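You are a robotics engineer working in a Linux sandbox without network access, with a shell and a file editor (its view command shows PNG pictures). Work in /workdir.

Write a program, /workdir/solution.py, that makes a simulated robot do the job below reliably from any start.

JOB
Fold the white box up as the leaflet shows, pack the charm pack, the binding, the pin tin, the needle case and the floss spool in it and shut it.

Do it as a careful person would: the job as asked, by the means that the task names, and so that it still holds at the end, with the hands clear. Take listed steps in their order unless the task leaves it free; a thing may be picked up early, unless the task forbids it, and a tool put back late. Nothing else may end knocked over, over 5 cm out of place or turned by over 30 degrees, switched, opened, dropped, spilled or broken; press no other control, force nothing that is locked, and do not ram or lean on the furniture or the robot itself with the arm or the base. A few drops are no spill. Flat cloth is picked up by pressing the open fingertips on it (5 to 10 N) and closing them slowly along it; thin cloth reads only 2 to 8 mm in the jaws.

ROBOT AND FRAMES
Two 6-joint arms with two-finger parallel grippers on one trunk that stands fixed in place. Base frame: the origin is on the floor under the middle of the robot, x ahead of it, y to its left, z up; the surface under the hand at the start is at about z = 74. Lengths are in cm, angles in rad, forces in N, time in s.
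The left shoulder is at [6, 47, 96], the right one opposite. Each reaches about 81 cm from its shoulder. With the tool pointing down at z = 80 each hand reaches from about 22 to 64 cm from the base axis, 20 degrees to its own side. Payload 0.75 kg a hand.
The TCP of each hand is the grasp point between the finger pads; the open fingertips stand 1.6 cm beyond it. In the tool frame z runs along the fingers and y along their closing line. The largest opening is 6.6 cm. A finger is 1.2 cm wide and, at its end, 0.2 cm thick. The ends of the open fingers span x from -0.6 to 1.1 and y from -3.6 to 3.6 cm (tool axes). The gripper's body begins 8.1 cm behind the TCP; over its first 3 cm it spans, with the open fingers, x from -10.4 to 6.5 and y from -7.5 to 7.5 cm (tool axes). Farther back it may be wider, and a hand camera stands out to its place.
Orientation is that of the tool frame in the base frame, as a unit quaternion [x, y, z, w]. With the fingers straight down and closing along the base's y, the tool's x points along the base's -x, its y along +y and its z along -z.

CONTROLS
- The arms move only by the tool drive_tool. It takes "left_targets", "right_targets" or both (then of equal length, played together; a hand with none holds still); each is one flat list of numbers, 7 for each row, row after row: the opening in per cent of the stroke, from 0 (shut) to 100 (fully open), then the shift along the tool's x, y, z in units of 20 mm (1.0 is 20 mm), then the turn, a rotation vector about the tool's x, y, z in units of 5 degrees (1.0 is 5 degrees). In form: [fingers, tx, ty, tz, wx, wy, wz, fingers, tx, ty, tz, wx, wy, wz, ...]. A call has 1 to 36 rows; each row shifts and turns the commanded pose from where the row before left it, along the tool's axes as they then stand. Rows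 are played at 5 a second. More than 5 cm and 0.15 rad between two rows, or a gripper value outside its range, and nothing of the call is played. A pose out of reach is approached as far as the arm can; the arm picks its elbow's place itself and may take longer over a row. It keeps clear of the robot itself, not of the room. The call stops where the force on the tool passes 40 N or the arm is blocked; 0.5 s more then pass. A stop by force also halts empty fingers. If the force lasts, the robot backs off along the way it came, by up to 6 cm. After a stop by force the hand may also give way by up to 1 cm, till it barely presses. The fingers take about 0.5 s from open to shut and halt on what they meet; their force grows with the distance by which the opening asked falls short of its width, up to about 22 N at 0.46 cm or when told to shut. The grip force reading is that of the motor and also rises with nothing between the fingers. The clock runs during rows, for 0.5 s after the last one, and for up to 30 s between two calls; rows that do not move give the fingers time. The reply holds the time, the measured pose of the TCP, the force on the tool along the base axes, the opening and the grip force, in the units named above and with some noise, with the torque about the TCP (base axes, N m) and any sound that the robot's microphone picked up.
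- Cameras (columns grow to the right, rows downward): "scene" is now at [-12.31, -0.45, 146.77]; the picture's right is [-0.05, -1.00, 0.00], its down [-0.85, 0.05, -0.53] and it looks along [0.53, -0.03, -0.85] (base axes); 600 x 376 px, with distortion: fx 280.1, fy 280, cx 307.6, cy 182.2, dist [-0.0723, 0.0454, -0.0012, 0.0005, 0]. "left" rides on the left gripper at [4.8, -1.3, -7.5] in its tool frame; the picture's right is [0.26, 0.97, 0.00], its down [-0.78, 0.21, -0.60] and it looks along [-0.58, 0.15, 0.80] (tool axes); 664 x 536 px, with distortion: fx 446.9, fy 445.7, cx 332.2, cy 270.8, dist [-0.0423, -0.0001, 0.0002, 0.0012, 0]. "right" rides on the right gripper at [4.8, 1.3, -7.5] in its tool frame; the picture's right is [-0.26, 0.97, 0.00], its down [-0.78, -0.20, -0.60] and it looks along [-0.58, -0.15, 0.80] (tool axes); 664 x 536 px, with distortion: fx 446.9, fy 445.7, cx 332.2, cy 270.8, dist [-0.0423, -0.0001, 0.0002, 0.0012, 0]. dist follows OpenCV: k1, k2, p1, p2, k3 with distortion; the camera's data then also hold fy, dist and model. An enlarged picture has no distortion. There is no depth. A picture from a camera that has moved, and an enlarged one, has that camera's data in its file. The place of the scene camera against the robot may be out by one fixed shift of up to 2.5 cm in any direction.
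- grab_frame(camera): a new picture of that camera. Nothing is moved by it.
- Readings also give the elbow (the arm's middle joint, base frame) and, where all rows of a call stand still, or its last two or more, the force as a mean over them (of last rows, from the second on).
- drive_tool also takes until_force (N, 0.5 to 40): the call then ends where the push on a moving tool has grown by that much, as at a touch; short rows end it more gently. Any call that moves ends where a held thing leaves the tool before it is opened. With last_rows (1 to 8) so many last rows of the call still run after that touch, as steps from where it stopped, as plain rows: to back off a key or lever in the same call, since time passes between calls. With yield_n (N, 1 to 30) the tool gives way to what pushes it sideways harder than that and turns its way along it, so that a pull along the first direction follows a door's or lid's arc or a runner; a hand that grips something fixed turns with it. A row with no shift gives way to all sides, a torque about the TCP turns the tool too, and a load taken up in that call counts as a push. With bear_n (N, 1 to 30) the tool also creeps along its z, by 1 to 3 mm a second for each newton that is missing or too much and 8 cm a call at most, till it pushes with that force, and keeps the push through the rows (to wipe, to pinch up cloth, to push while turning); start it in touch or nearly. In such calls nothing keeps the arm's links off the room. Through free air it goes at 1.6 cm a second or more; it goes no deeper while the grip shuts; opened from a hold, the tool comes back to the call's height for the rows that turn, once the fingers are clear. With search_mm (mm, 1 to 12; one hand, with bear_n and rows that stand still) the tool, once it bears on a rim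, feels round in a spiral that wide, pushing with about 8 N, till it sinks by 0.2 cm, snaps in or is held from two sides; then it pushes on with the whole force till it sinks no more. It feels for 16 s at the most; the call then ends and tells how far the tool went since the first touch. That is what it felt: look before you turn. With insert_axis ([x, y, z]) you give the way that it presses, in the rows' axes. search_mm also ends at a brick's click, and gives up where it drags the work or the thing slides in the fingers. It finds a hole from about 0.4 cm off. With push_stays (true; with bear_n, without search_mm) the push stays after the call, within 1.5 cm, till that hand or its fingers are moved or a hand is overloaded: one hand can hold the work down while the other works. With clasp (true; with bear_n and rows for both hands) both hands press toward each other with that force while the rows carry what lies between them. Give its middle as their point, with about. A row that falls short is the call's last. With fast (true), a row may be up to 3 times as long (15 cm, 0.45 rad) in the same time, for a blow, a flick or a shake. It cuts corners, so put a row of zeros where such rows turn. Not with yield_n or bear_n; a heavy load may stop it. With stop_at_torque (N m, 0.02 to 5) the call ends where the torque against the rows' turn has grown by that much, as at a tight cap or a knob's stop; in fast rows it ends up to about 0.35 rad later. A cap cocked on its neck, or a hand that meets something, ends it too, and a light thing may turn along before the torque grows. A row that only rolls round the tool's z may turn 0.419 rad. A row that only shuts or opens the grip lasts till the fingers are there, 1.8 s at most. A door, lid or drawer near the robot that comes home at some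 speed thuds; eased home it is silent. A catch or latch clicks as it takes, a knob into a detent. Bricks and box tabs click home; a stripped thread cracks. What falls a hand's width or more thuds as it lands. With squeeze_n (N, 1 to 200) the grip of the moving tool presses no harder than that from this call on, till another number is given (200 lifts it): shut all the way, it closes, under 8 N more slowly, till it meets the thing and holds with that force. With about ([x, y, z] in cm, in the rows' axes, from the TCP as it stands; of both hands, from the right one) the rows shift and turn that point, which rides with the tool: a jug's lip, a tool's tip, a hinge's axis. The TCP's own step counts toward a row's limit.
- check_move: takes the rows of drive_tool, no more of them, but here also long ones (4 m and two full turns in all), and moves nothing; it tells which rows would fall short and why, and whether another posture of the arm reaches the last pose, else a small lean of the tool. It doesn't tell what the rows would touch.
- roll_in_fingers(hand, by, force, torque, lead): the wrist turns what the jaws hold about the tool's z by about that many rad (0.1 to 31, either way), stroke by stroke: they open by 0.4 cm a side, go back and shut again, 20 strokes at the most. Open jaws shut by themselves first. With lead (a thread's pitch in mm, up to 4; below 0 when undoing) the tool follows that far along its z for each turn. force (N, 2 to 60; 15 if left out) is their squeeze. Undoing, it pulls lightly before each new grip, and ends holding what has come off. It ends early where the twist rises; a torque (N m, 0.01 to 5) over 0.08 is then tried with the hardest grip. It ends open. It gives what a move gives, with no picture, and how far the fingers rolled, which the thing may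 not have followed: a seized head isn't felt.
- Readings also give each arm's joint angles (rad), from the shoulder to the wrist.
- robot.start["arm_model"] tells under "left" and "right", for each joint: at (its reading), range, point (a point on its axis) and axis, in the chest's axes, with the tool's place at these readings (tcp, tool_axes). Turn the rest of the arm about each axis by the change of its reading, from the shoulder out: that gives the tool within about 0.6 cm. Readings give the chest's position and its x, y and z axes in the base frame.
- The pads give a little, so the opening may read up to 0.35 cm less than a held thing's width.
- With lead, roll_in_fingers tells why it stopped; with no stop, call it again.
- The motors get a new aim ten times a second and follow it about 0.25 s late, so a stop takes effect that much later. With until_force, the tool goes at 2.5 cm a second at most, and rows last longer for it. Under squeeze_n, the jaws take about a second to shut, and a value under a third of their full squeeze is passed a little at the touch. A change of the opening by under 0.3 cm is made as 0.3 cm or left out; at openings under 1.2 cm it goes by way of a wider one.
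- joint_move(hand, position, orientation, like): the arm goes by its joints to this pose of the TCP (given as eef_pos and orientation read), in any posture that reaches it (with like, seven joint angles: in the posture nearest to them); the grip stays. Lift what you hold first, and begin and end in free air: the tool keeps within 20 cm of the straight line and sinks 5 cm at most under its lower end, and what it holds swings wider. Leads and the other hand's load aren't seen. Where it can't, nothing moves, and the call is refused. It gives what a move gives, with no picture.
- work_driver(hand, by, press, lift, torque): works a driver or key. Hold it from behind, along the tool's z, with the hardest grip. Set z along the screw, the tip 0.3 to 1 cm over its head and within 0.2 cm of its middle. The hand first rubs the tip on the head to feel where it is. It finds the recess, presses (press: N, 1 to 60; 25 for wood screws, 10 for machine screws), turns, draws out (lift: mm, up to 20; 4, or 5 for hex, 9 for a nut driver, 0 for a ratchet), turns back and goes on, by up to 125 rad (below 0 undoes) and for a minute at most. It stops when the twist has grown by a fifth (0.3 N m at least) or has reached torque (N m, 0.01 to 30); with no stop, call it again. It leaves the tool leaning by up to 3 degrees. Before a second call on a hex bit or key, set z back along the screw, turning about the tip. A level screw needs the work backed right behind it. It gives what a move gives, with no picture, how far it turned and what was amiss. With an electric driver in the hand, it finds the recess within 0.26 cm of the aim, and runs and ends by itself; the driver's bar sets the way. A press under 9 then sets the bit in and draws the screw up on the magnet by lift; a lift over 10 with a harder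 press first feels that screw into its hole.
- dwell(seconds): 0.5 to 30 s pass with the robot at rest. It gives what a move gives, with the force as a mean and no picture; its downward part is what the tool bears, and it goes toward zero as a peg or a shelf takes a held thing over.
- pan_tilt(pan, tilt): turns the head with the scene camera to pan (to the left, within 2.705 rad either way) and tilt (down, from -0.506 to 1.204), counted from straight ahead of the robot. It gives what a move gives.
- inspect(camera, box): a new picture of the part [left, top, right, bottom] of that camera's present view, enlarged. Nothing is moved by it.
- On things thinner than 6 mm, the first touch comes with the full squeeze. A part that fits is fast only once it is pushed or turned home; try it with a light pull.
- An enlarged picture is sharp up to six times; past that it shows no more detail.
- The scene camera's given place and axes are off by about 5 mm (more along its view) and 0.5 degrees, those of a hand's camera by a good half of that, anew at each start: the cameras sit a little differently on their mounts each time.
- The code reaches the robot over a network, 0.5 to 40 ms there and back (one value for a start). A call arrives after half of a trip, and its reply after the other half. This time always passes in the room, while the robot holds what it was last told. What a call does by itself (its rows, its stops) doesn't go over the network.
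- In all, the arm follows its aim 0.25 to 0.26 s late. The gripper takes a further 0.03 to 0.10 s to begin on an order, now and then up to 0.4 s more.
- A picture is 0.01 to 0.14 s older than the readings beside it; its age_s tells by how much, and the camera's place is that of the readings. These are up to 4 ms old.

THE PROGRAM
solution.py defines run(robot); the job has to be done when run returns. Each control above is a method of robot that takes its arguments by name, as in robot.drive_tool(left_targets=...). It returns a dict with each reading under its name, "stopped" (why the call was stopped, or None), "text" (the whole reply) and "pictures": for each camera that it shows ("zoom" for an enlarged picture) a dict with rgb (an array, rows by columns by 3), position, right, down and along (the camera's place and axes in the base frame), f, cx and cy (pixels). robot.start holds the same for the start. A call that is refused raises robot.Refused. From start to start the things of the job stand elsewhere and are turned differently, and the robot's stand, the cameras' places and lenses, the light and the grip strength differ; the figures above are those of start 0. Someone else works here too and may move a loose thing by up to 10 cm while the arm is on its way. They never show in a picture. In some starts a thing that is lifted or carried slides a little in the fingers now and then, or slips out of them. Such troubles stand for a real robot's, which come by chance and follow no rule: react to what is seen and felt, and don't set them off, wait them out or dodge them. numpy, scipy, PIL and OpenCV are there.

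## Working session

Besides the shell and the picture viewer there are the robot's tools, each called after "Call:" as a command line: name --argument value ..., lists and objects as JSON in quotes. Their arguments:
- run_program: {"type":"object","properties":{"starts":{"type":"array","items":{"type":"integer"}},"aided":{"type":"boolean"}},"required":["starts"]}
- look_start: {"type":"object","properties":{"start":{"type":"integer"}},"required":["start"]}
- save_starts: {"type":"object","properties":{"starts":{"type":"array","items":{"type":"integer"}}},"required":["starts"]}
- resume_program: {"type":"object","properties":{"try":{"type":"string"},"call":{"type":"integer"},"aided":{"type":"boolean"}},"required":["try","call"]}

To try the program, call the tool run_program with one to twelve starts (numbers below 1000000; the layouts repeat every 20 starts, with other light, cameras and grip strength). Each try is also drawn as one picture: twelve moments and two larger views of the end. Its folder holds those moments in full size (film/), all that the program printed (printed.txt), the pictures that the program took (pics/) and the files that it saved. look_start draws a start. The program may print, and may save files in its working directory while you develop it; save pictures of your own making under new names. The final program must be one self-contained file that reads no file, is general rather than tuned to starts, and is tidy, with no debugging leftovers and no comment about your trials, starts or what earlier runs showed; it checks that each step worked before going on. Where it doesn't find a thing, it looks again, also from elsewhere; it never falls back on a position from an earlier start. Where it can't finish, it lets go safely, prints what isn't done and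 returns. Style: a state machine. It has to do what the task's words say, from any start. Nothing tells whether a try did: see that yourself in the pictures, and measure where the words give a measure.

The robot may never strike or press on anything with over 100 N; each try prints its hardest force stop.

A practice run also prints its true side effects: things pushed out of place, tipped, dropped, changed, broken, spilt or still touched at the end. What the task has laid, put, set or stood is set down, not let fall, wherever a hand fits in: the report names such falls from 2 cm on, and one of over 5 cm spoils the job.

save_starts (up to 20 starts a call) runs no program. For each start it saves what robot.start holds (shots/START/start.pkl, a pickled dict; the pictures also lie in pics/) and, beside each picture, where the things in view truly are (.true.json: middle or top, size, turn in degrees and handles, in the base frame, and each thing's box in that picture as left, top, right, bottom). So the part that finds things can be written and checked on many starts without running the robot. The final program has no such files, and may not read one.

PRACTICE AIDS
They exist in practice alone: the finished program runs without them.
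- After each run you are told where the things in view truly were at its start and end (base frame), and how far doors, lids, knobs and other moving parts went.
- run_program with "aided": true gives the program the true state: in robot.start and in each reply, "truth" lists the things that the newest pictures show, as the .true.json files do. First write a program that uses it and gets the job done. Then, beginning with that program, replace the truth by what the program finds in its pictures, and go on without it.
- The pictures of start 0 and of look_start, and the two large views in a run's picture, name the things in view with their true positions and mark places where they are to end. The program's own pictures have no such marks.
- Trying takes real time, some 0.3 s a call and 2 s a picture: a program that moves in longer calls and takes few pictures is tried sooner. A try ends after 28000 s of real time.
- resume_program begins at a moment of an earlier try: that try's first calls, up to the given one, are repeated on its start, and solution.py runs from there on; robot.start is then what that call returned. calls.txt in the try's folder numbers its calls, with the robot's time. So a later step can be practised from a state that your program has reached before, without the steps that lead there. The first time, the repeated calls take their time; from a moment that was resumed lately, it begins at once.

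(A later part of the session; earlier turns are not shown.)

```bash
cd /workdir && cat fold.py; cat solution.py
```

```text
from lib3 import *
def cosd(a): return np.cos(np.radians(a))
def sind(a): return np.sin(np.radians(a))
U,V=np.array([1.,0,0]),np.array([0,1.,0])
class Straddle:
    """One fingertip pins the card inside a crease, the other one works the panel outside it."""
    def __init__(s,H,out,flip): s.H=H; s.out=np.array(out,float); s.flip=flip; s.lean=0; s.trim=0
    def tip(s):
        p,R=s.H.pose(); return p-s.flip*R[:,1]*s.H.w/2
    def at(s,tip,lean,w): return straddle(tip,s.out,lean,w,s.flip)
    def work(s,lean,w,g,N,tag=None,bias=2,n=None,**kw):
        H=s.H; tip=s.tip(); l0,w0=s.lean,H.w
        n=n or int(max(1,np.ceil(abs(lean-l0)/5.5),np.ceil(abs(w-w0)/0.45)))
        H.go([s.at(tip,l0+(lean-l0)*t,w0+(w-w0)*t)+(g if abs(g-w0)<1.0 else w0+(g-w0)*t,-(N+s.trim*(N>0))*UP-bias*s.out,tip) for t in np.arange(1,n+1)/n],tag,**kw)
        s.lean=lean
        if N>0: s.trim=np.clip(s.trim+0.5*(N+3-H.F[2]),-7,4)
def gap_for(th,d,lean):
    """Opening at which the outer fingertip holds the panel at angle th."""
    n=np.array([sind(th),-cosd(th)])
    return (0.15-n@[-d,0.15])/(n@[cosd(lean),sind(lean)])-0.3
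def stroke(b,H,hinge,out,flip,W,th0,last,N=14,S=6,hold=12,v=True):
    hinge=np.array(hinge,float); out=np.array(out,float); A=Straddle(H,out,flip)
    t=(lambda x:x) if v else (lambda x:None)
    first=th0<6
    if th0<12: N,S=N+5,11
    d=0.3 if first else min(W-0.6,6.0-W*cosd(th0)); A.lean=l0=-2.5 if first else -1
    w0=min(6.6,d+W*cosd(th0)+0.6)
    tip=hinge-d*out
    H.fly(A.at(tip+7*UP,l0,w0)+(w0,),squeeze_n=S)
    H.settle(A.at(tip+1.2*UP,l0,w0))
    H.go([A.at(tip-0.1*UP,l0,w0),A.at(tip-0.1*UP,l0,w0)+(w0,-5*UP,tip)],step=0.5)
    start=A.tip(); d=(hinge-start)@out
    A.work(l0,w0,w0,N,bias=0)
    wc=d+W*cosd(th0)-0.15
    A.work(l0,wc,wc-0.6,N,t('close'),n=3)
    top=45 if th0<55 else 32
    wend=max(0.5,gap_for(last,d,min(top,38)))
    if th0<30: A.work(top,H.w-(0.1 if first else 0.5),H.w-0.95,N,t('roll'))
    else:
        for l in (top/3,top*2/3,min(top,38)):
            A.work(l,max(wend,H.w-0.7),max(wend,H.w-0.95),N,t(f'roll{l:.0f}'))
        for i in range(7):
            w=H.w; A.work(A.lean,max(wend,w-0.6),max(wend,w-0.9),N,t('squeeze'),squeeze_n=10)
            if not b.last['stopped'] and (H.w>w-0.2 or H.w<wend+0.2): break
        if H.w<wend+0.4: b.call('dwell',seconds=hold); H.tell(f'held {wend:.2f}')
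    A.work(A.lean-8,min(6.6,H.w+2),min(6.6,H.w+2.2),N*0.7,bias=0,squeeze_n=200)
    A.work(3,6.6,6.6,N*0.6,bias=0)
    A.work(3,6.6,6.6,0,bias=0)
    tip=A.tip(); H.fly([A.at(tip+0.8*UP,3,6.6),A.at(tip+7.5*UP,3,6.6)])
    print('   d',d.round(2),'drift',(tip-start).round(2),end=' '); b.rebox()
def pin(b,H,p,R,N=15,w=6.6):
    p=np.array(p,float)
    H.fly((p+6*UP,R,w),squeeze_n=200); H.fly((p+1.2*UP,R)); H.go([(p+0.1*UP,R),(p+0.1*UP,R,w,-5*UP)],step=0.5)
    H.go((H.pose()[0],R,w,-N*UP))
def unpin(b,H):
    p,R=H.pose(); H.fly([(p,R),(p+0.8*UP,R),(p+7*UP,R)])
def frame(y,pref):
    y=np.array(y,float); y/=np.linalg.norm(y); z=np.array(pref,float); z=z-(z@y)*y; z/=np.linalg.norm(z)
    return np.array([np.cross(y,z),y,z]).T
def shift(b,H,c,yaw,s=1,ths=80):
    R=tool(90); p=np.array([s*(9.15+3.0*cosd(ths)),0,2.0])
    H.fly((p+6*UP,R,5),squeeze_n=200); H.settle((p,R,5)); H.go([(p,R,2),(p,R,0),(p,R,0),(p,R,0)])
    b.rebox(); p,R=H.pose()
    Q=b.Rb.T@rot('z',yaw); p1=b.Rb.T@(np.r_[c,74]-b.c)+Q@p
    H.go([(p+(p1-p)*t,rv(rl(Q)*t)@R,0) for t in np.linspace(0,1,8)[1:]])
    p,R=H.pose()
    H.fly([(p,R,2),(p,R,5),(p,R,5),(p+6*UP,R,5)]); b.rebox()
def approach(b,H,p,near=52):
    d=(b.c+b.Rb@p-H.arm.pt[0])*[1,1,0]; n=np.linalg.norm(d)
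    return b.Rb.T@d/n*np.tan(np.arcsin(np.clip((n-near)/21.6,0,0.7)))-UP
def ear_pose(b,H,s,e,ths,th,flip,r=4.6,h=3.0,w=0):
    a=s*U*cosd(ths)+UP*sind(ths); n0=s*U*sind(ths)-UP*cosd(ths)
    d=e*V*cosd(th)-n0*sind(th); n=n0*cosd(th)+e*V*sind(th)
    p=np.array([s*9.15,e*9.3,0.15])+h*a+r*d; R=frame(n,approach(b,H,p)+(0.4*d if flip>0 else 0))
    if (R[:,0]@d)*flip>0: R=R@rot('z',180)
    return p,R,w
def ear(b,H,s,e,flip,last=150,hold=5):
    ths=min(b.ang['Rs' if s>0 else 'Ls'],86); th0=b.ang[('R' if s>0 else 'L')+('B' if e>0 else 'F')]
    p,R,w=ear_pose(b,H,s,e,ths,th0,flip,w=3.0)
    H.fly((p+5*UP,R,w),squeeze_n=200); H.settle((p,R,w))
    H.go([(p,R,w) for w in (1,0,0,0)])
    h=3.0+(H.pose()[0]-p)[2]
    P=lambda th,w=0:ear_pose(b,H,s,e,ths,th,flip,h=h,w=w)
    H.go([P(th) for th in np.linspace(th0,last,31)[1:]],'ear')
    b.call('dwell',seconds=hold)
    H.go([P(th) for th in np.linspace(last,90,12)[1:]])
    p,R,w=P(90,3.0); H.fly([(p,R,w),(p,R,w),(p,R,w),(p+5*UP,R,w)]); b.rebox()
def both(b,lw,rw,tag=None,**kw):
    rows=[H.rows(w,2.5,0.11) for H,w in ((b.L,lw),(b.R,rw))]; n=max(map(len,rows))
    rows=[r+[np.r_[r[-1][0],np.zeros(6)]]*(n-len(r)) for r in rows]
    r=b.call('drive_tool',left_targets=[float(x) for x in np.ravel(rows[0])],right_targets=[float(x) for x in np.ravel(rows[1])],**kw)
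    if r['stopped']: print('   STOP',r['stopped'][:90])
    if tag: b.L.tell(tag); b.R.tell(tag)
def ray(a): return np.array([0,-cosd(a),sind(a)])
def chain(a,h,r,off=0.15):
    """Point on the outer face of the inner wall, r from its crease, with the front wall at a and the two top creases at h in all."""
    return np.array([0,-9.66,0.15])+4.79*ray(a)+0.67*ray(a+h/2)+r*ray(a+h)+off*ray(a+h-90)
def far_at(tip,lean,w):
    """Pose with the far fingertip at tip, the hand leaning back toward -v."""
    y=np.array([0,cosd(lean),sind(lean)]); return np.array(tip)-y*w/2,frame(y,[0,sind(lean),-cosd(lean)]),w
def near_at(tip,lean,w=6.6):
    p,R,w=far_at(tip,lean,w); return p+R[:,1]*w,R,w
def lift_flap(b,H,last=80):
    l=5; E=lambda a,h:chain(a,h,4.48,0)
    p=E(0,0)-0.7*V
    H.fly(near_at(p+6*UP,l),squeeze_n=200); H.settle(near_at(p+1.0*UP,l))
    p[2]=0.1; tip=lambda:H.pose()[0]-H.pose()[1][:,1]*H.w/2
    H.go([near_at(p,l),near_at(p,l)+(-4*UP,p)],step=0.5); p[2]=tip()[2]
    H.go([near_at(p+d*V,l)+(-n*UP+f*V,p) for d,f,n in ((0.2,2,3),(0.45,3,3),(0.65,6,3),(0.7,7,8),(0.7,7,12))])
    o=tip()-E(0,0); o[0]=0
    for part in ([(0,0,7,8),(0,4,7,10),(0,10,7,13),(0,20,6,17),(0,30,5,21),(2,40,4,25)],[(5,50,3,28)]+[(a,62,2,30) for a in (12,20,30,40,50,60,70,last)]):
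        H.go([near_at(E(a,h)+o,l)+(f*V,E(a,h)) for a,h,f,l in part],'lift')
    b.call('dwell',seconds=5)
    p=tip()
    H.fly([near_at(p+[0,-2,2],30),near_at(p+[0,-6,3],30),near_at(p+[0,-14,5],30)],'off')
def drag(b,H,d):
    p,R=H.pose(); H.go([(p+np.array(d)*t,R,None,-10*UP+5*np.array(d)/np.linalg.norm(d)) for t in np.linspace(0,1,8)[1:]])
    H.go((H.pose()[0],R,None,-16*UP),'drag'); b.rebox()
def roll_in(b,H,a0,h0,r=3.6):
    def P(a,h,w=6.6,back=0):
        tip=chain(a,h,r,0.15+back)-V*0.25*np.clip((170-a-h)/60,0,1)
        l=np.interp(h,[90,165],[28,0])
        if h>=90: w=min(6.6,(tip[1]+9.83+np.interp(h,[90,120],[2.0,0]))/cosd(l))
        return far_at(tip,l,w)
    p,R,w=P(a0,h0,3,1.5)
    H.fly((p+[0,-3,3],R,w),squeeze_n=200); H.settle((p,R,w))
    H.go([P(a0+(65-a0)*t,h0+(max(h0,50)-h0)*t,3+3.6*t) for t in np.linspace(0,1,8)],'up')
    for hs in (range(55,76,5),range(80,101,5),range(105,121,5),range(125,151,5),range(155,181,5)):
        H.go([P(np.interp(h,[50,90,120,140],[65,75,86,90]),h) for h in hs],'roll')
    p,R,w=P(90,180); H.go([(p,R,0)]*5,'squeeze'); b.look()
    p,R=H.pose(); H.fly([(p,R,3)]*3+[(p+7*UP,R,3)],'off')
def bite(b,H,hinge,out,flip,W,top=45,d=0.5,N=20,S=14,l0=-3.3,share=0.4,gap=0.6,tag=None,hold=0):
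    hinge=np.array(hinge,float); out=np.array(out,float); A=Straddle(H,out,flip); A.lean=l0
    w0=min(6.6,d+W+gap); tip=hinge-d*out
    H.fly(A.at(tip+7*UP,l0,w0)+(w0,),squeeze_n=S)
    H.settle(A.at(tip+1.2*UP,l0,w0))
    H.go([A.at(tip+0.3*UP,l0,w0),A.at(tip+0.3*UP,l0,w0)+(w0,-5*UP,tip+share*w0*out)],step=0.5)
    tip=A.tip(); wc=d+W-0.15
    H.go([A.at(tip,l0,w)+(g,-N*UP,tip+share*w*out) for w,g in ((w0,w0),(w0,w0),(w0-0.3,wc-0.6),(wc,wc-0.6),(wc,wc-0.6),(wc,wc-0.6))],tag and 'close')
    tip=A.tip(); w=H.w
    H.go([A.at(tip,l,w-0.1*l/45)+(w-0.95,-N*(1-0.4*max(l,0)/45)*UP-2*out,tip) for l in np.linspace(l0,top,int(top/5.5)+2)[1:]],tag and 'roll'); A.lean=top
    if hold: b.call('dwell',seconds=hold)
    peak=dict(b.ang)
    A.work(A.lean-4,6.6,6.6,10,bias=0,squeeze_n=200,n=3)
    A.work(3,6.6,6.6,8,bias=0)
    A.work(3,6.6,6.6,0,bias=0)
    tip=A.tip(); H.fly([A.at(tip+0.8*UP,3,6.6),A.at(tip+7.5*UP,3,6.6)])
    return peak
def chisel(b,H,h0,last=78):
    l=30; E=lambda a,h,r=4.48:chain(a,h,r,0.15)
    p=E(0,h0)*[1,1,0]
    H.fly(near_at(p-1.2*V+6*UP,l),squeeze_n=200); H.settle(near_at(p-1.2*V+0.8*UP,l))
    H.go([near_at(p-1.2*V+0.05*UP,l),near_at(p+0.3*V+0.05*UP,l),near_at(p+0.5*V+0.4*UP,l)],'under',step=0.5)
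    H.go([near_at(E(a,h,3.6),l) for a,h in ((3,20),(8,28),(15,34),(25,38),(35,42))],'lift')
    H.go([near_at(E(a,h,3.6),l) for a,h in ((45,45),(55,52),(65,60),(72,68),(last,75))],'lift')
    b.call('dwell',seconds=5)
    p=H.pose()[0]-H.pose()[1][:,1]*H.w/2
    H.fly([near_at(p+[0,-2,1],30),near_at(p+[0,-6,2],30),near_at(p+[0,-14,4],30)],'off')
def stroke(b,H,hinge,out,flip,W,th0,last,N=15,hold=12,v=None,top=42,Nf=28):
    hinge=np.array(hinge,float); out=np.array(out,float); A=Straddle(H,out,flip); t=lambda x:x if v else None
    flat=th0<8; l0=-3 if flat else -1.5; A.lean=l0
    d=1.0 if flat else min(W if th0>55 else W-1.5,5.8-W*cosd(th0)); w0=min(6.6,d+W*cosd(th0)+0.7); tip=hinge-d*out
    def P(l,w,g,N,share=0,bias=0): return A.at(tip,l,w)+(g,-(N+A.trim*(N>0))*UP-bias*out,tip+share*w*out*cosd(l))
    def trim(N,gain=0.9): e=N+2-H.F[2]; A.trim=np.clip(A.trim+gain*e,-8,3); return abs(e)
    H.fly(A.at(tip+7.5*UP,l0,w0)+(w0,),squeeze_n=8 if th0<30 else 14)
    H.settle(A.at(tip+1.2*UP,l0,w0))
    tip=tip-0.3*UP; H.go([A.at(tip,l0,w0),P(l0,w0,w0,6)],step=0.5)
    start=tip=A.tip(); d=(hinge-tip)@out; wc=d+W*cosd(th0)-0.15
    for i in range(3):
        H.go(P(l0,w0,w0,N,0.15))
        if trim(N)<2.5: break
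    H.go([P(l0,w,g,N,0.1) for w,g in ((w0-0.3,wc-0.5),(wc,wc-0.5),(wc,wc-0.5),(wc,wc-0.5))],t('close'))
    w=H.w
    if flat:
        H.go([P(l,w,w-0.3,N+3,0.5) for l in (-4.5,-5.5,-5.5)],t('seat')); w=H.w
        H.go([P(l,w,w-0.8,N+3,sh) for l,sh in ((-4,0.3),(-2.5,0.15),(-1,0))]+[P(l,w-0.1*l/45,w-0.9,N,0,1) for l in np.linspace(0,top,int(top/5.5)+2)[1:]],t('roll'),squeeze_n=10); A.lean=top
    elif th0<30:
        H.go([P(l,w-0.5*l/45,w-0.95,N,0,1) for l in np.linspace(l0,top,int(top/5.5)+2)[1:]],t('roll')); A.lean=top
    else:
        top=min(top,42 if th0<55 else 38); th=min(last,138); wend=max(0.9,gap_for(th,d,top))
        for l in (top/3,top*2/3,top):
            w=H.w; w1=min(w,max(wend,w-0.8)); trim(N+3*l/top,0.5)
            H.go([P(A.lean+(l-A.lean)*x,w+(w1-w)*x,w1-0.2,N,0,1) for x in (1/3,2/3,1)],t(f'roll{l:.0f}')); A.lean=l
        for i in range(6):
            w=H.w; w1=max(wend,w-0.6)
            if w<wend+0.25: break
            H.go([P(top,w+(w1-w)*x,max(wend-0.2,w-0.9),N,0,1) for x in (0.5,1)],t('squeeze'))
            if H.w>w-0.2: break
        o=np.array([d-H.w*cosd(top),0.15+H.w*sind(top)]); r=np.hypot(*o); th=180-np.degrees(np.arctan2(o[1],o[0])-0.15/r)
        if v: print('   r',r.round(2),'th',th.round())
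        if th>115 and d>W-1.5:
            w=max(H.w,2.4); outer=lambda:H.pose()[0]+flip*H.pose()[1][:,1]*H.w/2; O=outer()
            def Q(l,N,sink=0):
                o=O-sink*(UP+0.6*out); return A.at(o-w*(out*cosd(l)+UP*sind(l)),l,w)+(w,-(N+A.trim*0.5)*UP-0.05*N*out,o)
            H.go([Q(top+(10-top)*x,N+(Nf-6-N)*min(1,x*2),0.2*x) for x in np.linspace(0,1,6)[1:]],t('pivot'),squeeze_n=200); sink=0.2
            for i in range(7):
                sink+=np.clip((Nf-H.F[2])/35,-0.2,0.2)
                H.go([Q(10,Nf-6,sink)]*8,t('press'))
            b.call('dwell',seconds=hold); H.tell('held')
            O=outer(); H.go([Q(10+(top-10)*x,N+5-5*x,-0.4*x) for x in np.linspace(0,1,6)[1:]],t('back')); tip=A.tip(); tip[2]=min(tip[2],start[2]+0.1)
        elif th>100: b.call('dwell',seconds=hold)
    w=H.w; l=A.lean; l1=max(l-6,min(l,20))
    H.go([P(l+(l1-l)*x,w+(6.6-w)*x,w+(6.6-w)*x,N*0.7) for x in np.linspace(0,1,int((6.6-w)/0.5)+2)[1:]],squeeze_n=200)
    H.go([P(3,6.6,6.6,N*0.6),P(3,6.6,6.6,0)])
    tip=A.tip(); H.fly([A.at(tip+0.8*UP,3,6.6),A.at(tip+7.5*UP,3,6.6)])
    print('   d',d.round(2),'trim',round(A.trim),'drift',(tip-start).round(2),end=' '); b.rebox()
def crease(b,H,name,hinge,out,flip,W,last,rest,n=7,**kw):
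    for i in range(n):
        if b.ang[name]>rest: break
        stroke(b,H,hinge,out,flip,W,b.ang[name],last,**kw)
def wrench(p,*loads):
    return np.r_[sum(np.array(f,float) for f,at in loads),sum(np.cross(np.array(at)-p,f) for f,at in loads)]
def roll_in(b,H,a0,h0,r=4.1,u=-4.9,K=1.8):
    def P(a,h,w=6.6,back=0,load=1,shut=None):
        tip=chain(a,h,r,0.15+back)-V*0.25*np.clip((170-a-h)/60,0,1)+u*U
        l=np.interp(h,[90,165],[28,0]); top=chain(a,0,-0.7,0.15)+u*U
        f=K*(11.5+0.35*(h/2-11.5))/r*load; near=0
        if h>=90:
            w=min(6.6,(tip[1]+9.83+np.interp(h,[90,120],[2.0,0]))/cosd(l)); near=np.interp(h,[90,120,150,180],[4,10,15,18])
        p,R,w=far_at(tip,l,w)
        g=w-0.4*np.interp(h,[100,180],[0,1]) if shut is None else shut
        return p,R,g,wrench(p,(f*ray(a+h+90),tip),(near*V,top))
    p,R,w,_=P(a0,h0,3,1.5)
    H.fly((p+[0,-3,3],R,w),squeeze_n=200); H.settle((p,R,w))
    H.go([P(a0+(65-a0)*t,h0+(max(h0,50)-h0)*t,3+3.6*t,load=t) for t in np.linspace(0,1,8)],'up')
    for hs in (range(55,76,5),range(80,101,5),range(105,121,5),range(125,136,5),range(140,151,5),range(155,166,5),range(170,181,5)):
        H.go([P(np.interp(h,[50,90,120,140],[65,75,86,90]),h) for h in hs],'roll')
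    for i in range(3): H.go([P(90,180,shut=0)]*10,'squeeze')
    b.look()
    p,R=H.pose(); H.fly([(p,R,3)]*3+[(p+7*UP,R,3)],'off')
def carry(b,H,p,R,c,yaw,w=3.5):
    p=np.array(p,float)
    H.fly((p+6*UP,R,w),squeeze_n=200); H.settle((p,R,w)); H.go([(p,R,2),(p,R,0),(p,R,0),(p,R,0)])
    b.rebox(); p,R=H.pose()
    Q=b.Rb.T@rot('z',yaw); p1=b.Rb.T@(np.r_[c,74]-b.c)+Q@p
    H.go([(p+(p1-p)*t,rv(rl(Q)*t)@R,0) for t in np.linspace(0,1,8)[1:]])
    p,R=H.pose()
    H.fly([(p,R,2),(p,R,w),(p,R,w),(p+6*UP,R,w)]); b.rebox()
def roll_margin(b,H,poses):
    q=H.q; qs=[]
    for w in poses:
        R=b.Rb@w[1]; q,e=H.arm.ik(b.c+b.Rb@np.array(w[0],float)-1.6*R[:,2],R,q); qs.append(q[5])
    qs=np.unwrap(qs); qs-=2*np.pi*np.round((qs.max()+qs.min())/2/(2*np.pi)); return np.pi-np.abs(qs).max()
def pick(b,H,hinge,out):
    m={f:roll_margin(b,H,[straddle(hinge,out,l,5,f) for l in (-5,10,25,45)]) for f in (1,-1)}
    return max(m,key=m.get)
def lid_ray(t): return np.array([0,cosd(t),sind(t)])
def lid_point(t,rho,off=0,a=None):
    if a is None: a=np.interp(t,[0,20,70,126,170,180],[0,12,39,66,85,90])
    return np.array([0,9.66,0.15])+4.8*lid_ray(a)+rho*lid_ray(t)+off*lid_ray(t+90)
def hold_front(b,H,u=-6.5,lean=40):
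    p=np.array([u,-9.3,3.0]); R=frame(V,[sind(lean),0,-cosd(lean)])
    if R[2,0]>0: R=R@rot('z',180)
    H.fly((p-6*R[:,2]+2*UP,R,3.5),squeeze_n=200); H.settle((p,R,3.5)); H.go([(p,R,2),(p,R,0),(p,R,0),(p,R,0)],'hold')
def let_go(b,H):
    p,R=H.pose(); H.fly([(p,R,2),(p,R,3),(p,R,3),(p-7*R[:,2],R,3)])
def lift_lid(b,H,flip,top=50):
    def P(t,w):
        l=max(0,t-12)*0.9; return lid_point(t,18.2,2.4),frame(flip*lid_ray(l),lid_ray(l-90)),w
    p,R,w=P(0,3.5); H.fly((p+7*UP,R,w),squeeze_n=200); H.settle((p,R,w)); H.go([P(0,w) for w in (1.5,0,0,0)],'tuck')
    H.go([P(t,0) for t in np.linspace(0,top,14)[1:]],'lift'); b.call('dwell',seconds=3)
    H.go([P(t,0) for t in np.linspace(top,20,8)[1:]],'down')
    p,R,w=P(20,4); H.fly([(p,R,w)]*3+[(p-6*R[:,2],R,w)],'off')
def rear_at(tip,l,flip,w=6.6):
    y=lid_ray(-l); return tip-y*w/2,frame(flip*y,lid_ray(-90-l)),w
def lid_pose(t,flip,off=0,a=None):
    l=np.interp(t,[50,120,170],[40,25,0])
    tip=lid_point(t,18.14,-0.15-off,a)-2.5*lid_ray(max(t,50))
    return rear_at(tip,l,flip)
def bw(b):
    c,yaw=b.boxpose(); d=rot('z',yaw).T@(np.array(b.T['white box lid']['pivot'])-c)
    b.ang['Bw']=np.degrees(np.arctan2(d[2]-0.15,d[1]-9.66)); return round(b.ang['Bw'])
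def ridge_pose(t,flip,w=3.0,up=0,back=0):
    l=np.interp(t,[120,170],[20,-20]); C=lid_point(t,18.29,-0.15,min(90,t-30))+back*V+up*UP
    tip=C-1.9*lid_ray(t)
    return rear_at(tip,l,flip,w)
import sys; sys.path.insert(0,'/workdir')
from fold import *
def run(robot):
    b=Rig(robot,resume=629); L,R=b.L,b.R; b.look(55,(0,15,0)); b.rebox()
    R.g=0
    f=pick(b,L,(0,32.6,0),V)
    def show(t):
        b.look(40,(0,0,5)); print(t,L.pose()[0].round(1),L.F.round(),L.w,'Bw',bw(b),b.truth())
    for w in (5,4,3): L.go(ridge_pose(126,f,w)); show(w)
    let_go(b,R); R.fly(((-5,-30,14),tool(0,20,90))); show('free')
    ts=[126,135,145,155,162,166,169,172,175]
    for a,c in zip(ts[:-1],ts[1:]):
        r=L.go([ridge_pose(t,f) for t in np.linspace(a,c,5)[1:]]); show(c)
        if r['stopped'] or L.F[2]>18: return
    print('MARK',b.n)
    for t in (175,178,180): L.go(ridge_pose(t,f,5)); show(t)
    p,Q,w=ridge_pose(180,f,5); L.go([(p,Q,w,-10*UP)]*5,'press'); b.call('dwell',seconds=3); show('pressed')
    print('MARK',b.n)
    L.go((p+0.5*UP,Q,w)); show('ease'); L.fly((p+15*UP+10*V,Q,w)); show('off'); b.rebox()
```

```bash
cd /workdir && cat lib2.py flat.py vis.py t2.py mont.py short.py; ls runs | tail -20; ls runs/052_start0 runs/052_start0/pics
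```

```text
import numpy as np, pickle
from scipy.spatial.transform import Rotation as Rot
from kin import Arm, IDX
from lib import rot, meas, DOWN, tool, SHORT, CAL
np.set_printoptions(suppress=True,linewidth=200)
KJ=np.array([43,265,227,10,37,10.4])*100
UP=np.array([0,0,1.])
def rv(v): return Rot.from_rotvec(v).as_matrix()
def rl(R): return Rot.from_matrix(R).as_rotvec()
class Hand:
    """Poses are those of the point between the fingertips, in the frame of the box."""
    def __init__(s,rig,name,am,dq):
        s.rig=rig; s.n=name; s.arm=Arm(am); s.dq=np.radians(dq)
        s.cmd=meas(rig.last,name); s.g=rig.last[name+'_gripper_width']; s.off=np.zeros(6); s.aim=None
    @property
    def q(s): return np.array(s.rig.last[s.n+'_joint angles'])[IDX]
    @property
    def w(s): return s.rig.last[s.n+'_gripper_width']
    @property
    def F(s): return s.rig.Rb.T@np.array(s.rig.last[s.n+'_contact_force'])
    def pose(s):
        b=s.rig; p,R=meas(b.last,s.n); q=s.q
        p0,R0=s.arm.fk(q); p1,R1=s.arm.fk(q+s.dq); Rt=R1@R0.T@R
        return b.Rb.T@(p+p1-p0+1.6*Rt[:,2]-b.c), b.Rb.T@Rt
    def conv(s,p,R,push=None,at=None,q=None):
        b=s.rig; p=np.array(p,float)
        at=b.c+b.Rb@(p if at is None else np.array(at,float))
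        R=b.Rb@R; p=b.c+b.Rb@p-1.6*R[:,2]; A=s.arm
        q,e=A.ik(p,R,s.q if q is None else q)
        if e>0.1: print('IK miss',s.n,p.round(1),round(e,2),q.round(2))
        d=-s.dq
        if push is not None:
            f=b.Rb@np.array(push,float); d=d+A.jac(q).T@np.r_[f,np.cross(at-p,f)]/KJ
        p0,R0=A.fk(q); p1,R1=A.fk(q+d)
        p,R=p+p1-p0,R1@R0.T@R
        tip=p+1.6*R[:,2]+s.off[:3]; R=rv(s.off[3:])@R
        return tip-1.6*R[:,2],R,q
    def rows(s,way,step,turn):
        out=[]; q=None
        for w in way:
            w=tuple(w)+(None,)*(5-len(w)); p,R,q=s.conv(w[0],w[1],w[3],w[4],q)
            g0=s.g; g1=g0 if w[2] is None else w[2]; p0,R0=s.cmd; r=rl(R0.T@R)
            n=int(max(1,np.ceil(np.linalg.norm(p-p0)/step-1e-6),np.ceil(np.linalg.norm(r)/turn-1e-6)))
            for i in range(n):
                out.append(np.r_[np.clip(g1/6.6*100,0,100),(R0@rv(r*i/n)).T@(p-p0)/n/2,np.degrees(r/n)/5])
            s.cmd=(p,R); s.g=g1; s.aim=w
        return out
    def go(s,way,tag=None,step=2.5,turn=0.12,**kw):
        if not isinstance(way,list): way=[way]
        rows=s.rows(way,step,turn)
        for i in range(0,len(rows),36):
            r=s.rig.call('drive_tool',**{s.n+'_targets':[float(x) for x in np.ravel(rows[i:i+36])]},**kw)
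            if r['stopped']:
                print('   STOP',r['stopped'][:90]); s.cmd=meas(r,s.n); break
        if tag is not None: s.tell(tag)
        return r
    def err(s):
        p,R=s.pose(); return np.r_[np.array(s.aim[0])-p,rl(s.aim[1]@R.T)]
    def learn(s,mask=(1,1,1,1,1,1),gain=1.0):
        e=s.err()*mask*gain; Rb=s.rig.Rb
        s.off=np.clip(s.off+np.r_[Rb@e[:3],Rb@e[3:]],-np.r_[[1.5]*3,[.08]*3],np.r_[[1.5]*3,[.08]*3])
    def settle(s,way,tag=None,n=3,mask=(1,1,1,1,1,1),tol=0.1,**kw):
        s.go(way,**kw)
        for i in range(n):
            e=s.err()*mask
            if np.abs(e[:3]).max()<tol and np.abs(e[3:]).max()<tol/10: break
            s.learn(mask,0.8); s.go(s.aim)
        if tag is not None: s.tell(tag)
    def tell(s,tag):
        e=-s.err(); p,R=s.pose()
        print(f"[{s.rig.n}] {tag} {s.n[0]} p={np.round(p,1)} e={np.round(e[:3],2)} {np.round(np.degrees(e[3:]),1)} F={np.round(s.F).astype(int)} w={s.w} g={s.rig.last[s.n+'_finger_force']} | {s.rig.truth()}")
class Rig:
    def __init__(s,robot,start=0,n=0):
        s.r=robot; s.last=robot.start; s.n=n; s.ang={}; s.T={}
        am=pickle.load(open(f'/workdir/shots/{start}/start.pkl','rb'))['arm_model']
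        s.c,s.Rb=np.array([43.08,22.2,74.]),rot('z',-6.2)
        s.L,s.R=[Hand(s,h,am[h],CAL[start][h]) for h in ('left','right')]
        s.take(robot.start)
    def take(s,r):
        if 'left_eef_pos' in r: s.last=r
        for t in r.get('truth') or []:
            s.T[t['name']]=t
            if t['name'][10:] in SHORT: s.ang[SHORT[t['name'][10:]]]=t['now']
        for l in r['text'].split('\n'):
            if not l.startswith(('t:','left_','right_','chest','head','stops so','left joints','right joints','stopped in','truth')) and 'pictures' not in r.get('text','')[:0] and not r.get('pictures') and l.strip(): print('   TEXT',l[:160])
    def call(s,f,**kw):
        r=getattr(s.r,f)(**kw); s.n+=1; s.take(r); return r
    def pic(s,cam): return s.call('grab_frame',camera=cam)['pictures'][cam]
    def look(s,w=45,at=(0,5,3)):
        pic=s.r.start['pictures']['scene'] if 'scene' in s.r.start.get('pictures',{}) else s.pic('scene')
        d=s.c+s.Rb@np.array(at,float)-pic['position']; z=d@pic['along']
        cx,cy=pic['cx']+pic['f']*(d@pic['right'])/z,pic['cy']+pic['f']*(d@pic['down'])/z
        hw=w/2/z*pic['f']; hh=hw*376/600
        return s.call('inspect',camera='scene',box=[int(max(0,cx-hw)),int(max(0,cy-hh)),int(cx+hw),int(cy+hh)])
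    def boxpose(s):
        t=s.T['white box']; yaw=t['yaw']; ys=[]
        for a,b,k in (('left side','right side',0),('front wall','back wall',90)):
            if 'white box '+a in s.T and 'white box '+b in s.T:
                d=np.array(s.T['white box '+b]['pivot'])-s.T['white box '+a]['pivot']
                ys.append((np.degrees(np.arctan2(d[1],d[0]))-k+180)%360-180)
        if ys and abs(np.mean(ys)-yaw)<1.5: yaw=np.mean(ys)
        return np.r_[t['centre'][:2],74.],yaw
    def truth(s):
        if 'white box' not in s.T: return ''
        t=s.T['white box']; c,yaw=s.boxpose(); d=s.Rb.T@(np.array(t['centre'])-s.c); out=''
        dy=yaw-np.degrees(np.arctan2(s.Rb[1,0],s.Rb[0,0]))
        if np.abs(d-[0,0,0.1]).max()>0.15 or abs(dy)>0.7 or t['tilt']: out+=f"box{np.round(d,1)} yaw{dy:.0f} tilt{t['tilt']} "
        old=getattr(s,'old',{}); s.old=dict(s.ang)
        return out+' '.join(f'{k}={v:.0f}' for k,v in s.ang.items() if abs(v-old.get(k,0))>0.6)
    def rebox(s):
        s.c,yaw=s.boxpose(); s.Rb=rot('z',yaw); print('box',s.c[:2],round(yaw,1),' '.join(f'{k}={v:.0f}' for k,v in s.ang.items() if abs(v)>0.5))
def straddle(tip,out,lean,w,flip):
    """Pose with the inner fingertip at 'tip', the outer one toward 'out', leaning inward by 'lean' degrees."""
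    out=np.array(out,float); a=np.radians(lean)
    y=out*np.cos(a)+UP*np.sin(a); z=out*np.sin(a)-UP*np.cos(a)
    return np.array(tip,float)+y*w/2,np.array([np.cross(y*flip,z),y*flip,z]).T
from vis import *
from scipy.spatial.transform import Rotation as Rot
from scipy.ndimage import map_coordinates, gaussian_filter
# half outline (u>0), counter-clockwise chains; card lies to the left of the direction of travel
HALF=[[(0,-19.6),(3.2,-19.6),(3.35,-19.88),(6.55,-19.88),(6.7,-19.6),(8.55,-19.6),(8.9,-14.5)],
      [(9.45,-15.2),(12.7,-15.2),(13.75,-13.2),(13.75,-9.3)],[(13.95,-9.3),(13.95,9.3)],[(13.75,9.3),(13.75,12.85),(12.7,14.78),(9.45,14.78)],
      [(8.75,15.1),(10.1,15.7),(11.1,16.9),(12.65,19.4),(12.65,30.35),(8.75,31.9)],[(8.15,32.6),(7.0,36.5),(0,36.5)],
      [(3.2,-9.18),(3.2,-8.7),(6.85,-8.7),(6.85,-9.18),(3.2,-9.18)]]
def samples(half=HALF,step=0.5):
    P=[];N=[];I=[];k=0
    for ch in half:
        for a,b in zip(ch[:-1],ch[1:]):
            a=np.array(a);b=np.array(b);L=np.linalg.norm(b-a);d=(b-a)/L
            if L>1:
                for t in np.linspace(0.3,L-0.3,max(2,int(L/step))):
                    for s in (1,-1):
                        P.append((a+d*t)*[s,1]);N.append(np.array([d[1],-d[0]])*[s,1]);I.append((k,t/L,s))
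            k+=1
    P=np.c_[P,np.full(len(P),0.3)];N=np.c_[N,np.zeros(len(N))]
    return P,N,np.array(I)
def moved(pic,x):
    R=Rot.from_rotvec(x[3:6]).as_matrix(); q=dict(pic); q['position']=pic['position']+x[:3]
    for k in ('right','down','along'): q[k]=R@pic[k]
    return q
def feature(rgb):
    f=rgb.astype(np.float32); return gaussian_filter(f[...,2],0.7)
def search(pic,F,P,N,rad):
    q=proj(pic,P); T=np.cross(N,[0,0,1]); t=proj(pic,P+0.05*T)-q; t/=np.linalg.norm(t,axis=1)[:,None]
    n=np.c_[t[:,1],-t[:,0]]; n*=np.sign(((proj(pic,P+0.05*N)-q)*n).sum(1))[:,None]
    H,W=F.shape; z=(P-pic['position'])@pic['along']
    ok=(q[:,0]>4)&(q[:,0]<W-5)&(q[:,1]>4)&(q[:,1]<H-5)&(z>3)
    d=(P-pic['position']); ok&=z>0.6*np.linalg.norm(d,axis=1)
    s=np.arange(-rad-3,rad+3.01,0.5)
    v=0
    for o in (-1.5,0,1.5):
        pts=q[:,None]+s[None,:,None]*n[:,None]+o*t[:,None]
        v=v+map_coordinates(F,[pts[...,1],pts[...,0]],order=1,mode='nearest')/3
    g=(v[:,4:-8]-v[:,8:-4])
    far=v[:,12:]; ins=v[:,:-12]
    lev=np.percentile(F,90)
    g=np.where((ins>0.6*lev),g,0)
    j=np.clip(g.argmax(1),1,g.shape[1]-2); r=np.arange(len(j))
    a,b,c=g[r,j-1],g[r,j],g[r,j+1]
    off=s[6:-6][j]+0.5*np.clip(0.5*(a-c)/np.minimum(a-2*b+c,-1e-6),-1,1)
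    pf=q+(off+9)[:,None]*n
    ok&=(b>0.06*lev)&(map_coordinates(F,[pf[:,1],pf[:,0]],order=1,mode='nearest')>0.3*lev)
    return q+off[:,None]*n,n,ok
def fit(pic,P,N,x0=None,rads=(40,30,20,12,6,4,3,3)):
    F=feature(pic['rgb']); x=np.zeros(6) if x0 is None else x0.copy()
    for rad in rads:
        m,n,ok=search(moved(pic,x),F,P,N,rad)
        if ok.sum()<10: return x,0,9,(m,n,ok)
        f=lambda x:((proj(moved(pic,x),P[ok])-m[ok])*n[ok]).sum(1)
        for it in range(6):
            r=f(x); J=np.array([(f(x+1e-4*e)-r)/1e-4 for e in np.eye(6)]).T
            w=1/(1+(r/(0.2*rad))**2)**2
            L=np.diag(np.r_[[1/1.0]*3,[1/0.06]*3]**2)*(0.15*rad)**2
            x=x-np.linalg.solve(J.T@(J*w[:,None])+L,J.T@(w*r)+L@x)
    r=f(x); inl=np.abs(r)<1.5
    return x,inl.sum(),np.sqrt(np.mean(r[inl]**2)),(m,n,ok)
def draw(pic,P):
    im=pic['rgb'].copy()
    z=(P-pic['position'])@pic['along']; d=np.linalg.norm(P-pic['position'],axis=1)
    for x,y in proj(pic,P[z>0.6*d]): cv2.circle(im,(int(round(x)),int(round(y))),1,(255,0,0),-1)
    return im
def boxpose(s):
    T={}
    for c in ['scene','left','right']:
        for t in json.load(open(f'/workdir/shots/{s%20}/pics/000_{c}.true.json'))['things']: T[t['name'].replace('white box','').strip()]=t
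    M={'':(0,0),'left side':(-11.55,0),'front wall':(0,-12.07),'inner wall':(0,-17.5),'back wall':(0,12.07),'left back ear':(-11.55,12.02),'left front ear':(-11.55,-12.23),'right side':(11.55,0),'wall top':(0,-14.8)}
    A=np.array([M[k] for k in M if k in T]);B=np.array([T[k]['centre'][:2] for k in M if k in T])
    a=A-A.mean(0);b=B-B.mean(0); th=np.arctan2((a[:,0]*b[:,1]-a[:,1]*b[:,0]).sum(),(a*b).sum())
    R=Rot.from_rotvec([0,0,th]).as_matrix(); return np.r_[B.mean(0)-R[:2,:2]@A.mean(0),74.0],R
import json, numpy as np, cv2
from PIL import Image
def load(f):
    d=json.load(open(f.replace('.png','.json')))
    for k in ('position','right','down','along','dist'):
        if k in d: d[k]=np.array(d[k],float)
    d['rgb']=np.array(Image.open(f).convert('RGB')); return d
def proj(pic,P):
    d=np.asarray(P,float)-pic['position']; z=d@pic['along']
    x,y=d@pic['right']/z,d@pic['down']/z
    if 'dist' in pic:
        k1,k2,p1,p2,k3=pic['dist']; r2=x*x+y*y; k=1+k1*r2+k2*r2*r2+k3*r2**3
        x,y=x*k+2*p1*x*y+p2*(r2+2*x*x), y*k+p1*(r2+2*y*y)+2*p2*x*y
    return np.stack([pic['cx']+pic['f']*x,pic['cy']+pic.get('fy',pic['f'])*y],-1)
from flat import *
from kin import *
import pickle
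from scipy.optimize import least_squares
np.set_printoptions(precision=2,suppress=True,linewidth=150)
fits=pickle.load(open('fits4.pkl','rb'))
P0,N0,I=samples()
def campose(pic): return pic['position'],Rot.from_matrix(np.array([pic['right'],pic['down'],pic['along']]).T).as_matrix()
def setpose(pic,p,R):
    q=dict(pic); q['position']=p; q['right'],q['down'],q['along']=R.T; return q
for s in (0,3,6):
    c,Rb=boxpose(s); P=P0@Rb.T+c;N=N0@Rb.T; A=arms(s)
    for h in ('left','right'):
        D=[]
        for f,(x,n,rms,r) in fits.items():
            if f'start{s}/' in f and f.endswith(h+'.png') and n>60 and rms<0.52 and '037' not in f:
                pic=load(f); m,nn,ok=search(moved(pic,x),feature(pic['rgb']),P,N,3)
                q=np.array(r[h+'_joint angles'])[IDX]; p=np.array(r[h+'_eef_pos']); R=Rot.from_quat(r[h+'_orientation']).as_matrix()
                pf,Rf,pts,axs=A[h].fk(q,True)
                tau=np.array([axs[i]@sum(np.cross(pp-pts[i],[0,0,-mm]) for pp,mm,k in [((pts[1]+pts[2])/2,.8,1),((pts[2]+pts[4])/2,.9,2),((pts[4]+pf)/2,.9,5)] if k>=i) for i in range(6)])/30
                D.append((pic,x,m[ok],nn[ok],P[ok],q,p,R,tau,f))
        def pred(z,d):
            pic,x,m,nn,PP,q,p,R,tau,f=d
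            p0,R0=A[h].fk(q); p1,R1=A[h].fk(q+z[:6]+z[12:18]*tau)
            dR=R1@R0.T; pt=p+p1-p0; Rt=dR@R
            cp,cR=campose(pic); lp=R.T@(cp-p)+z[6:9]; lR=Rot.from_rotvec(z[9:12]).as_matrix()@R.T@cR
            return setpose(pic,pt+Rt@lp,Rt@lR),pt
        sig=np.r_[[0.04]*6,[0.25]*3,[0.005]*3,1e-5,.02,.02,.02,.02,1e-5]
        def res(z):
            return np.concatenate([((proj(pred(z,d)[0],d[4])-d[2])*d[3]).sum(1)/10 for d in D]+[z/sig])
        o=least_squares(res,np.zeros(18),x_scale=sig); z=o.x
        print(s,h,'dq',np.degrees(z[:6]),'mount',z[6:9],np.degrees(z[9:12]),'flex',np.degrees(z[13:17]))
        E=[]
        for d in D:
            pp,pt=pred(z,d); mv=moved(d[0],d[1]); a,Ra=campose(pp); b,Rb2=campose(mv)
            e=b+Rb2@Ra.T@(pt-a)-pt; E.append(np.r_[e,np.degrees(Rot.from_matrix(Rb2@Ra.T).as_rotvec())])
        E=np.array(E); print('   rms',np.sqrt((E**2).mean(0)),'max',np.abs(E).max(0), 'px',np.sqrt(np.mean(res(z)[:-18]**2))*10)
import sys
from PIL import Image, ImageDraw
def mont(files,out,cols=2,scale=1.0):
    ims=[Image.open(f).convert('RGB') for f in files]
    ims=[i.resize((int(i.width*scale),int(i.height*scale)),Image.LANCZOS) for i in ims]
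    w=max(i.width for i in ims); h=max(i.height for i in ims)
    W=Image.new('RGB',(w*min(cols,len(ims)),h*((len(ims)+cols-1)//cols)))
    for k,i in enumerate(ims):
        ImageDraw.Draw(i).text((3,3),files[k].split('/')[-1][:-4],fill=(255,255,0))
        W.paste(i,((k%cols)*w,(k//cols)*h))
    W.save(out)
if __name__=='__main__':
    mont(sys.argv[4:],sys.argv[1],int(sys.argv[2]),float(sys.argv[3]))
import sys,re
for l in open(sys.argv[1]).read().split('\n')[int(sys.argv[2]):int(sys.argv[3])]:
    l=re.sub(r' e=\[.*?\] \[.*?\]','',l); l=re.sub(r' +',' ',l).replace(' tilt0','').replace('[ ','[')
    print(l[:150])
034_start0
035_start0
035_start3
036_start0
037_start0
038_start0
039_start0
040_start0
041_start0
042_start0
043_start0
044_start0
045_start0
046_start0
047_start0
048_start0
049_start0
050_start0
051_start0
052_start0
runs/052_start0:
calls.txt
film
film.png
pics
printed.txt
solution.py

runs/052_start0/pics:
702_zoom.json
702_zoom.png
704_scene.json
704_scene.png
705_zoom.json
705_zoom.png
707_scene.json
707_scene.png
708_zoom.json
708_zoom.png
710_scene.json
710_scene.png
711_zoom.json
711_zoom.png
713_scene.json
713_scene.png
714_zoom.json
714_zoom.png
717_scene.json
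717_scene.png
718_zoom.json
718_zoom.png
720_scene.json
720_scene.png
721_zoom.json
721_zoom.png
723_scene.json
723_scene.png
724_zoom.json
724_zoom.png
726_scene.json
726_scene.png
727_zoom.json
727_zoom.png
729_scene.json
729_scene.png
730_zoom.json
730_zoom.png
732_scene.json
732_scene.png
733_zoom.json
733_zoom.png
735_scene.json
735_scene.png
736_zoom.json
736_zoom.png
738_scene.json
738_scene.png
739_zoom.json
739_zoom.png
741_scene.json
741_scene.png
742_zoom.json
742_zoom.png
744_scene.json
744_scene.png
745_zoom.json
745_zoom.png
747_scene.json
747_scene.png
748_zoom.json
748_zoom.png
750_scene.json
750_scene.png
751_zoom.json
751_zoom.png
754_scene.json
754_scene.png
755_zoom.json
755_zoom.png
757_scene.json
757_scene.png
758_zoom.json
758_zoom.png
760_scene.json
760_scene.png
761_zoom.json
761_zoom.png
```

View /workdir/start0/pics/000_scene.png

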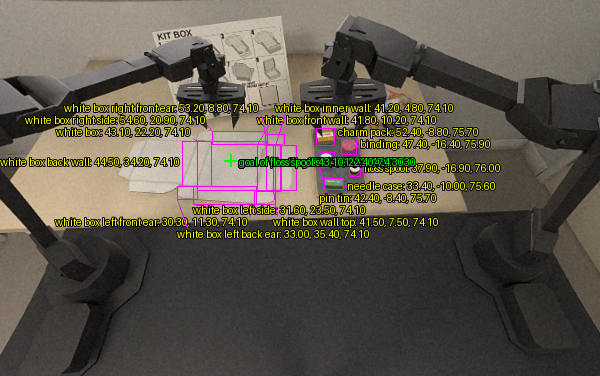

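```bash
cd /workdir && cat runs/052_start0/printed.txt | cut -c1-200 | head -50; ls v | head -80; python3 mont.py v/m.png 4 0.55 $(ls runs/052_start0/pics/*zoom.png | sed -n '1p;4p;5p;6p;7p;8p;9p;10p;12p;14p;17p;19p')
```

```text
box [34.9 12.1] -16.6 Tk=78 LF=90 Wt=80 Iw=100 Fw=90 Lid=35 Ls=89 LW=102 RW=89 Rs=89 LB=90 Bw=90
5 [ 0.1 -2.4 18.5] [ 9. -6.  0.] 5.02 Bw 91 Bw=91
4 [ 0.1 -2.1 18.5] [ 8. -5. -0.] 4.03 Bw 91 
3 [-0.  -1.7 18.4] [10. -5.  1.] 3.04 Bw 91 
free [ 0.  -1.9 19.3] [-0. -0.  3.] 3.04 Bw 90 box[-1.  -1.   0.1] yaw11 tilt0 Tk=71 Iw=99 Lid=33
135 [ 0.1 -3.6 16.7] [-6.  4.  1.] 3.04 Bw 90 box[-1.1 -0.9  0.1] yaw11 tilt0 Tk=93 Lid=43
145 [ 0.1 -5.5 14.3] [-8.  7. -0.] 2.97 Bw 90 box[-1.3 -0.9  0.1] yaw11 tilt0 Lid=53
155 [ 0.1 -6.9 11.6] [-7.  8.  0.] 3.0 Bw 90 box[-1.5 -0.9  0.1] yaw10 tilt0 Tk=91 Lid=63
162 [ 0.2 -7.6  9.7] [-8.  9.  2.] 2.97 Bw 91 box[-1.5 -0.8  0.1] yaw10 tilt0 Tk=89 Lid=70 Bw=91
166 [ 0.2 -7.9  8.4] [-8.  9.  1.] 2.97 Bw 91 box[-1.5 -0.8  0.1] yaw10 tilt0 Tk=88 Lid=74
169 [ 0.2 -8.1  7.6] [-10.  11.   3.] 3.0 Bw 91 box[-1.5 -0.8  0.1] yaw10 tilt0 Tk=86 Lid=77
172 [ 0.3 -8.3  7.5] [-10.  11.   9.] 3.1 Bw 91 box[-1.4 -0.8  0.1] yaw10 tilt0 Tk=84
175 [ 0.5 -8.5  7.2] [-5.  7. 14.] 3.14 Bw 91 box[-1.3 -0.9  0.1] yaw10 tilt0 Tk=78 Lid=78
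MARK 669
175 [ 0.3 -9.1  5.6] [-9. 12.  3.] 5.05 Bw 91 box[-1.5 -0.6  0.1] yaw9 tilt0 Tk=63 Lid=83
178 [ 0.3 -9.3  4.8] [-9. 11.  5.] 5.08 Bw 90 box[-1.5 -0.6  0.1] yaw9 tilt0 Tk=49 Lid=85 Bw=90
180 [ 0.4 -9.4  4.5] [-6.  7.  8.] 5.08 Bw 90 box[-1.4 -0.7  0.1] yaw9 tilt0 Tk=41 Lid=86
[679] press l p=[ 0.4 -9.5  4.5] e=[ 0.4  -0.38  0.21] [-0.9  0.   0.6] F=[ 6 -4 19] w=5.18 g=3.2 | box[-1.4 -0.7  0.1] yaw9 tilt0 Tk=38
pressed [ 0.4 -9.5  4.4] [ 5. -2. 17.] 5.18 Bw 91 box[-1.4 -0.7  0.1] yaw9 tilt0 Fw=90 Bw=91
MARK 682
ease [ 0.3 -9.5  4.8] [-2.  3. -0.] 5.05 Bw 91 box[-1.4 -0.7  0.1] yaw9 tilt0 Tk=48 Fw=90 Lid=85
off [ 0.   0.5 18.8] [ 9. -7. -0.] 5.05 Bw 61 box[-1.1  2.3  0.1] yaw10 tilt0 Tk=72 Lid=58 Bw=61
box [34.5 14.6] -7.0 Tk=72 LF=90 Wt=80 Iw=99 Fw=90 Lid=58 Ls=89 LW=101 RW=89 Rs=89 LB=90 Bw=61
a.png
all0.png
all1.png
b.png
c.png
f0.png
f3.png
f6.png
```

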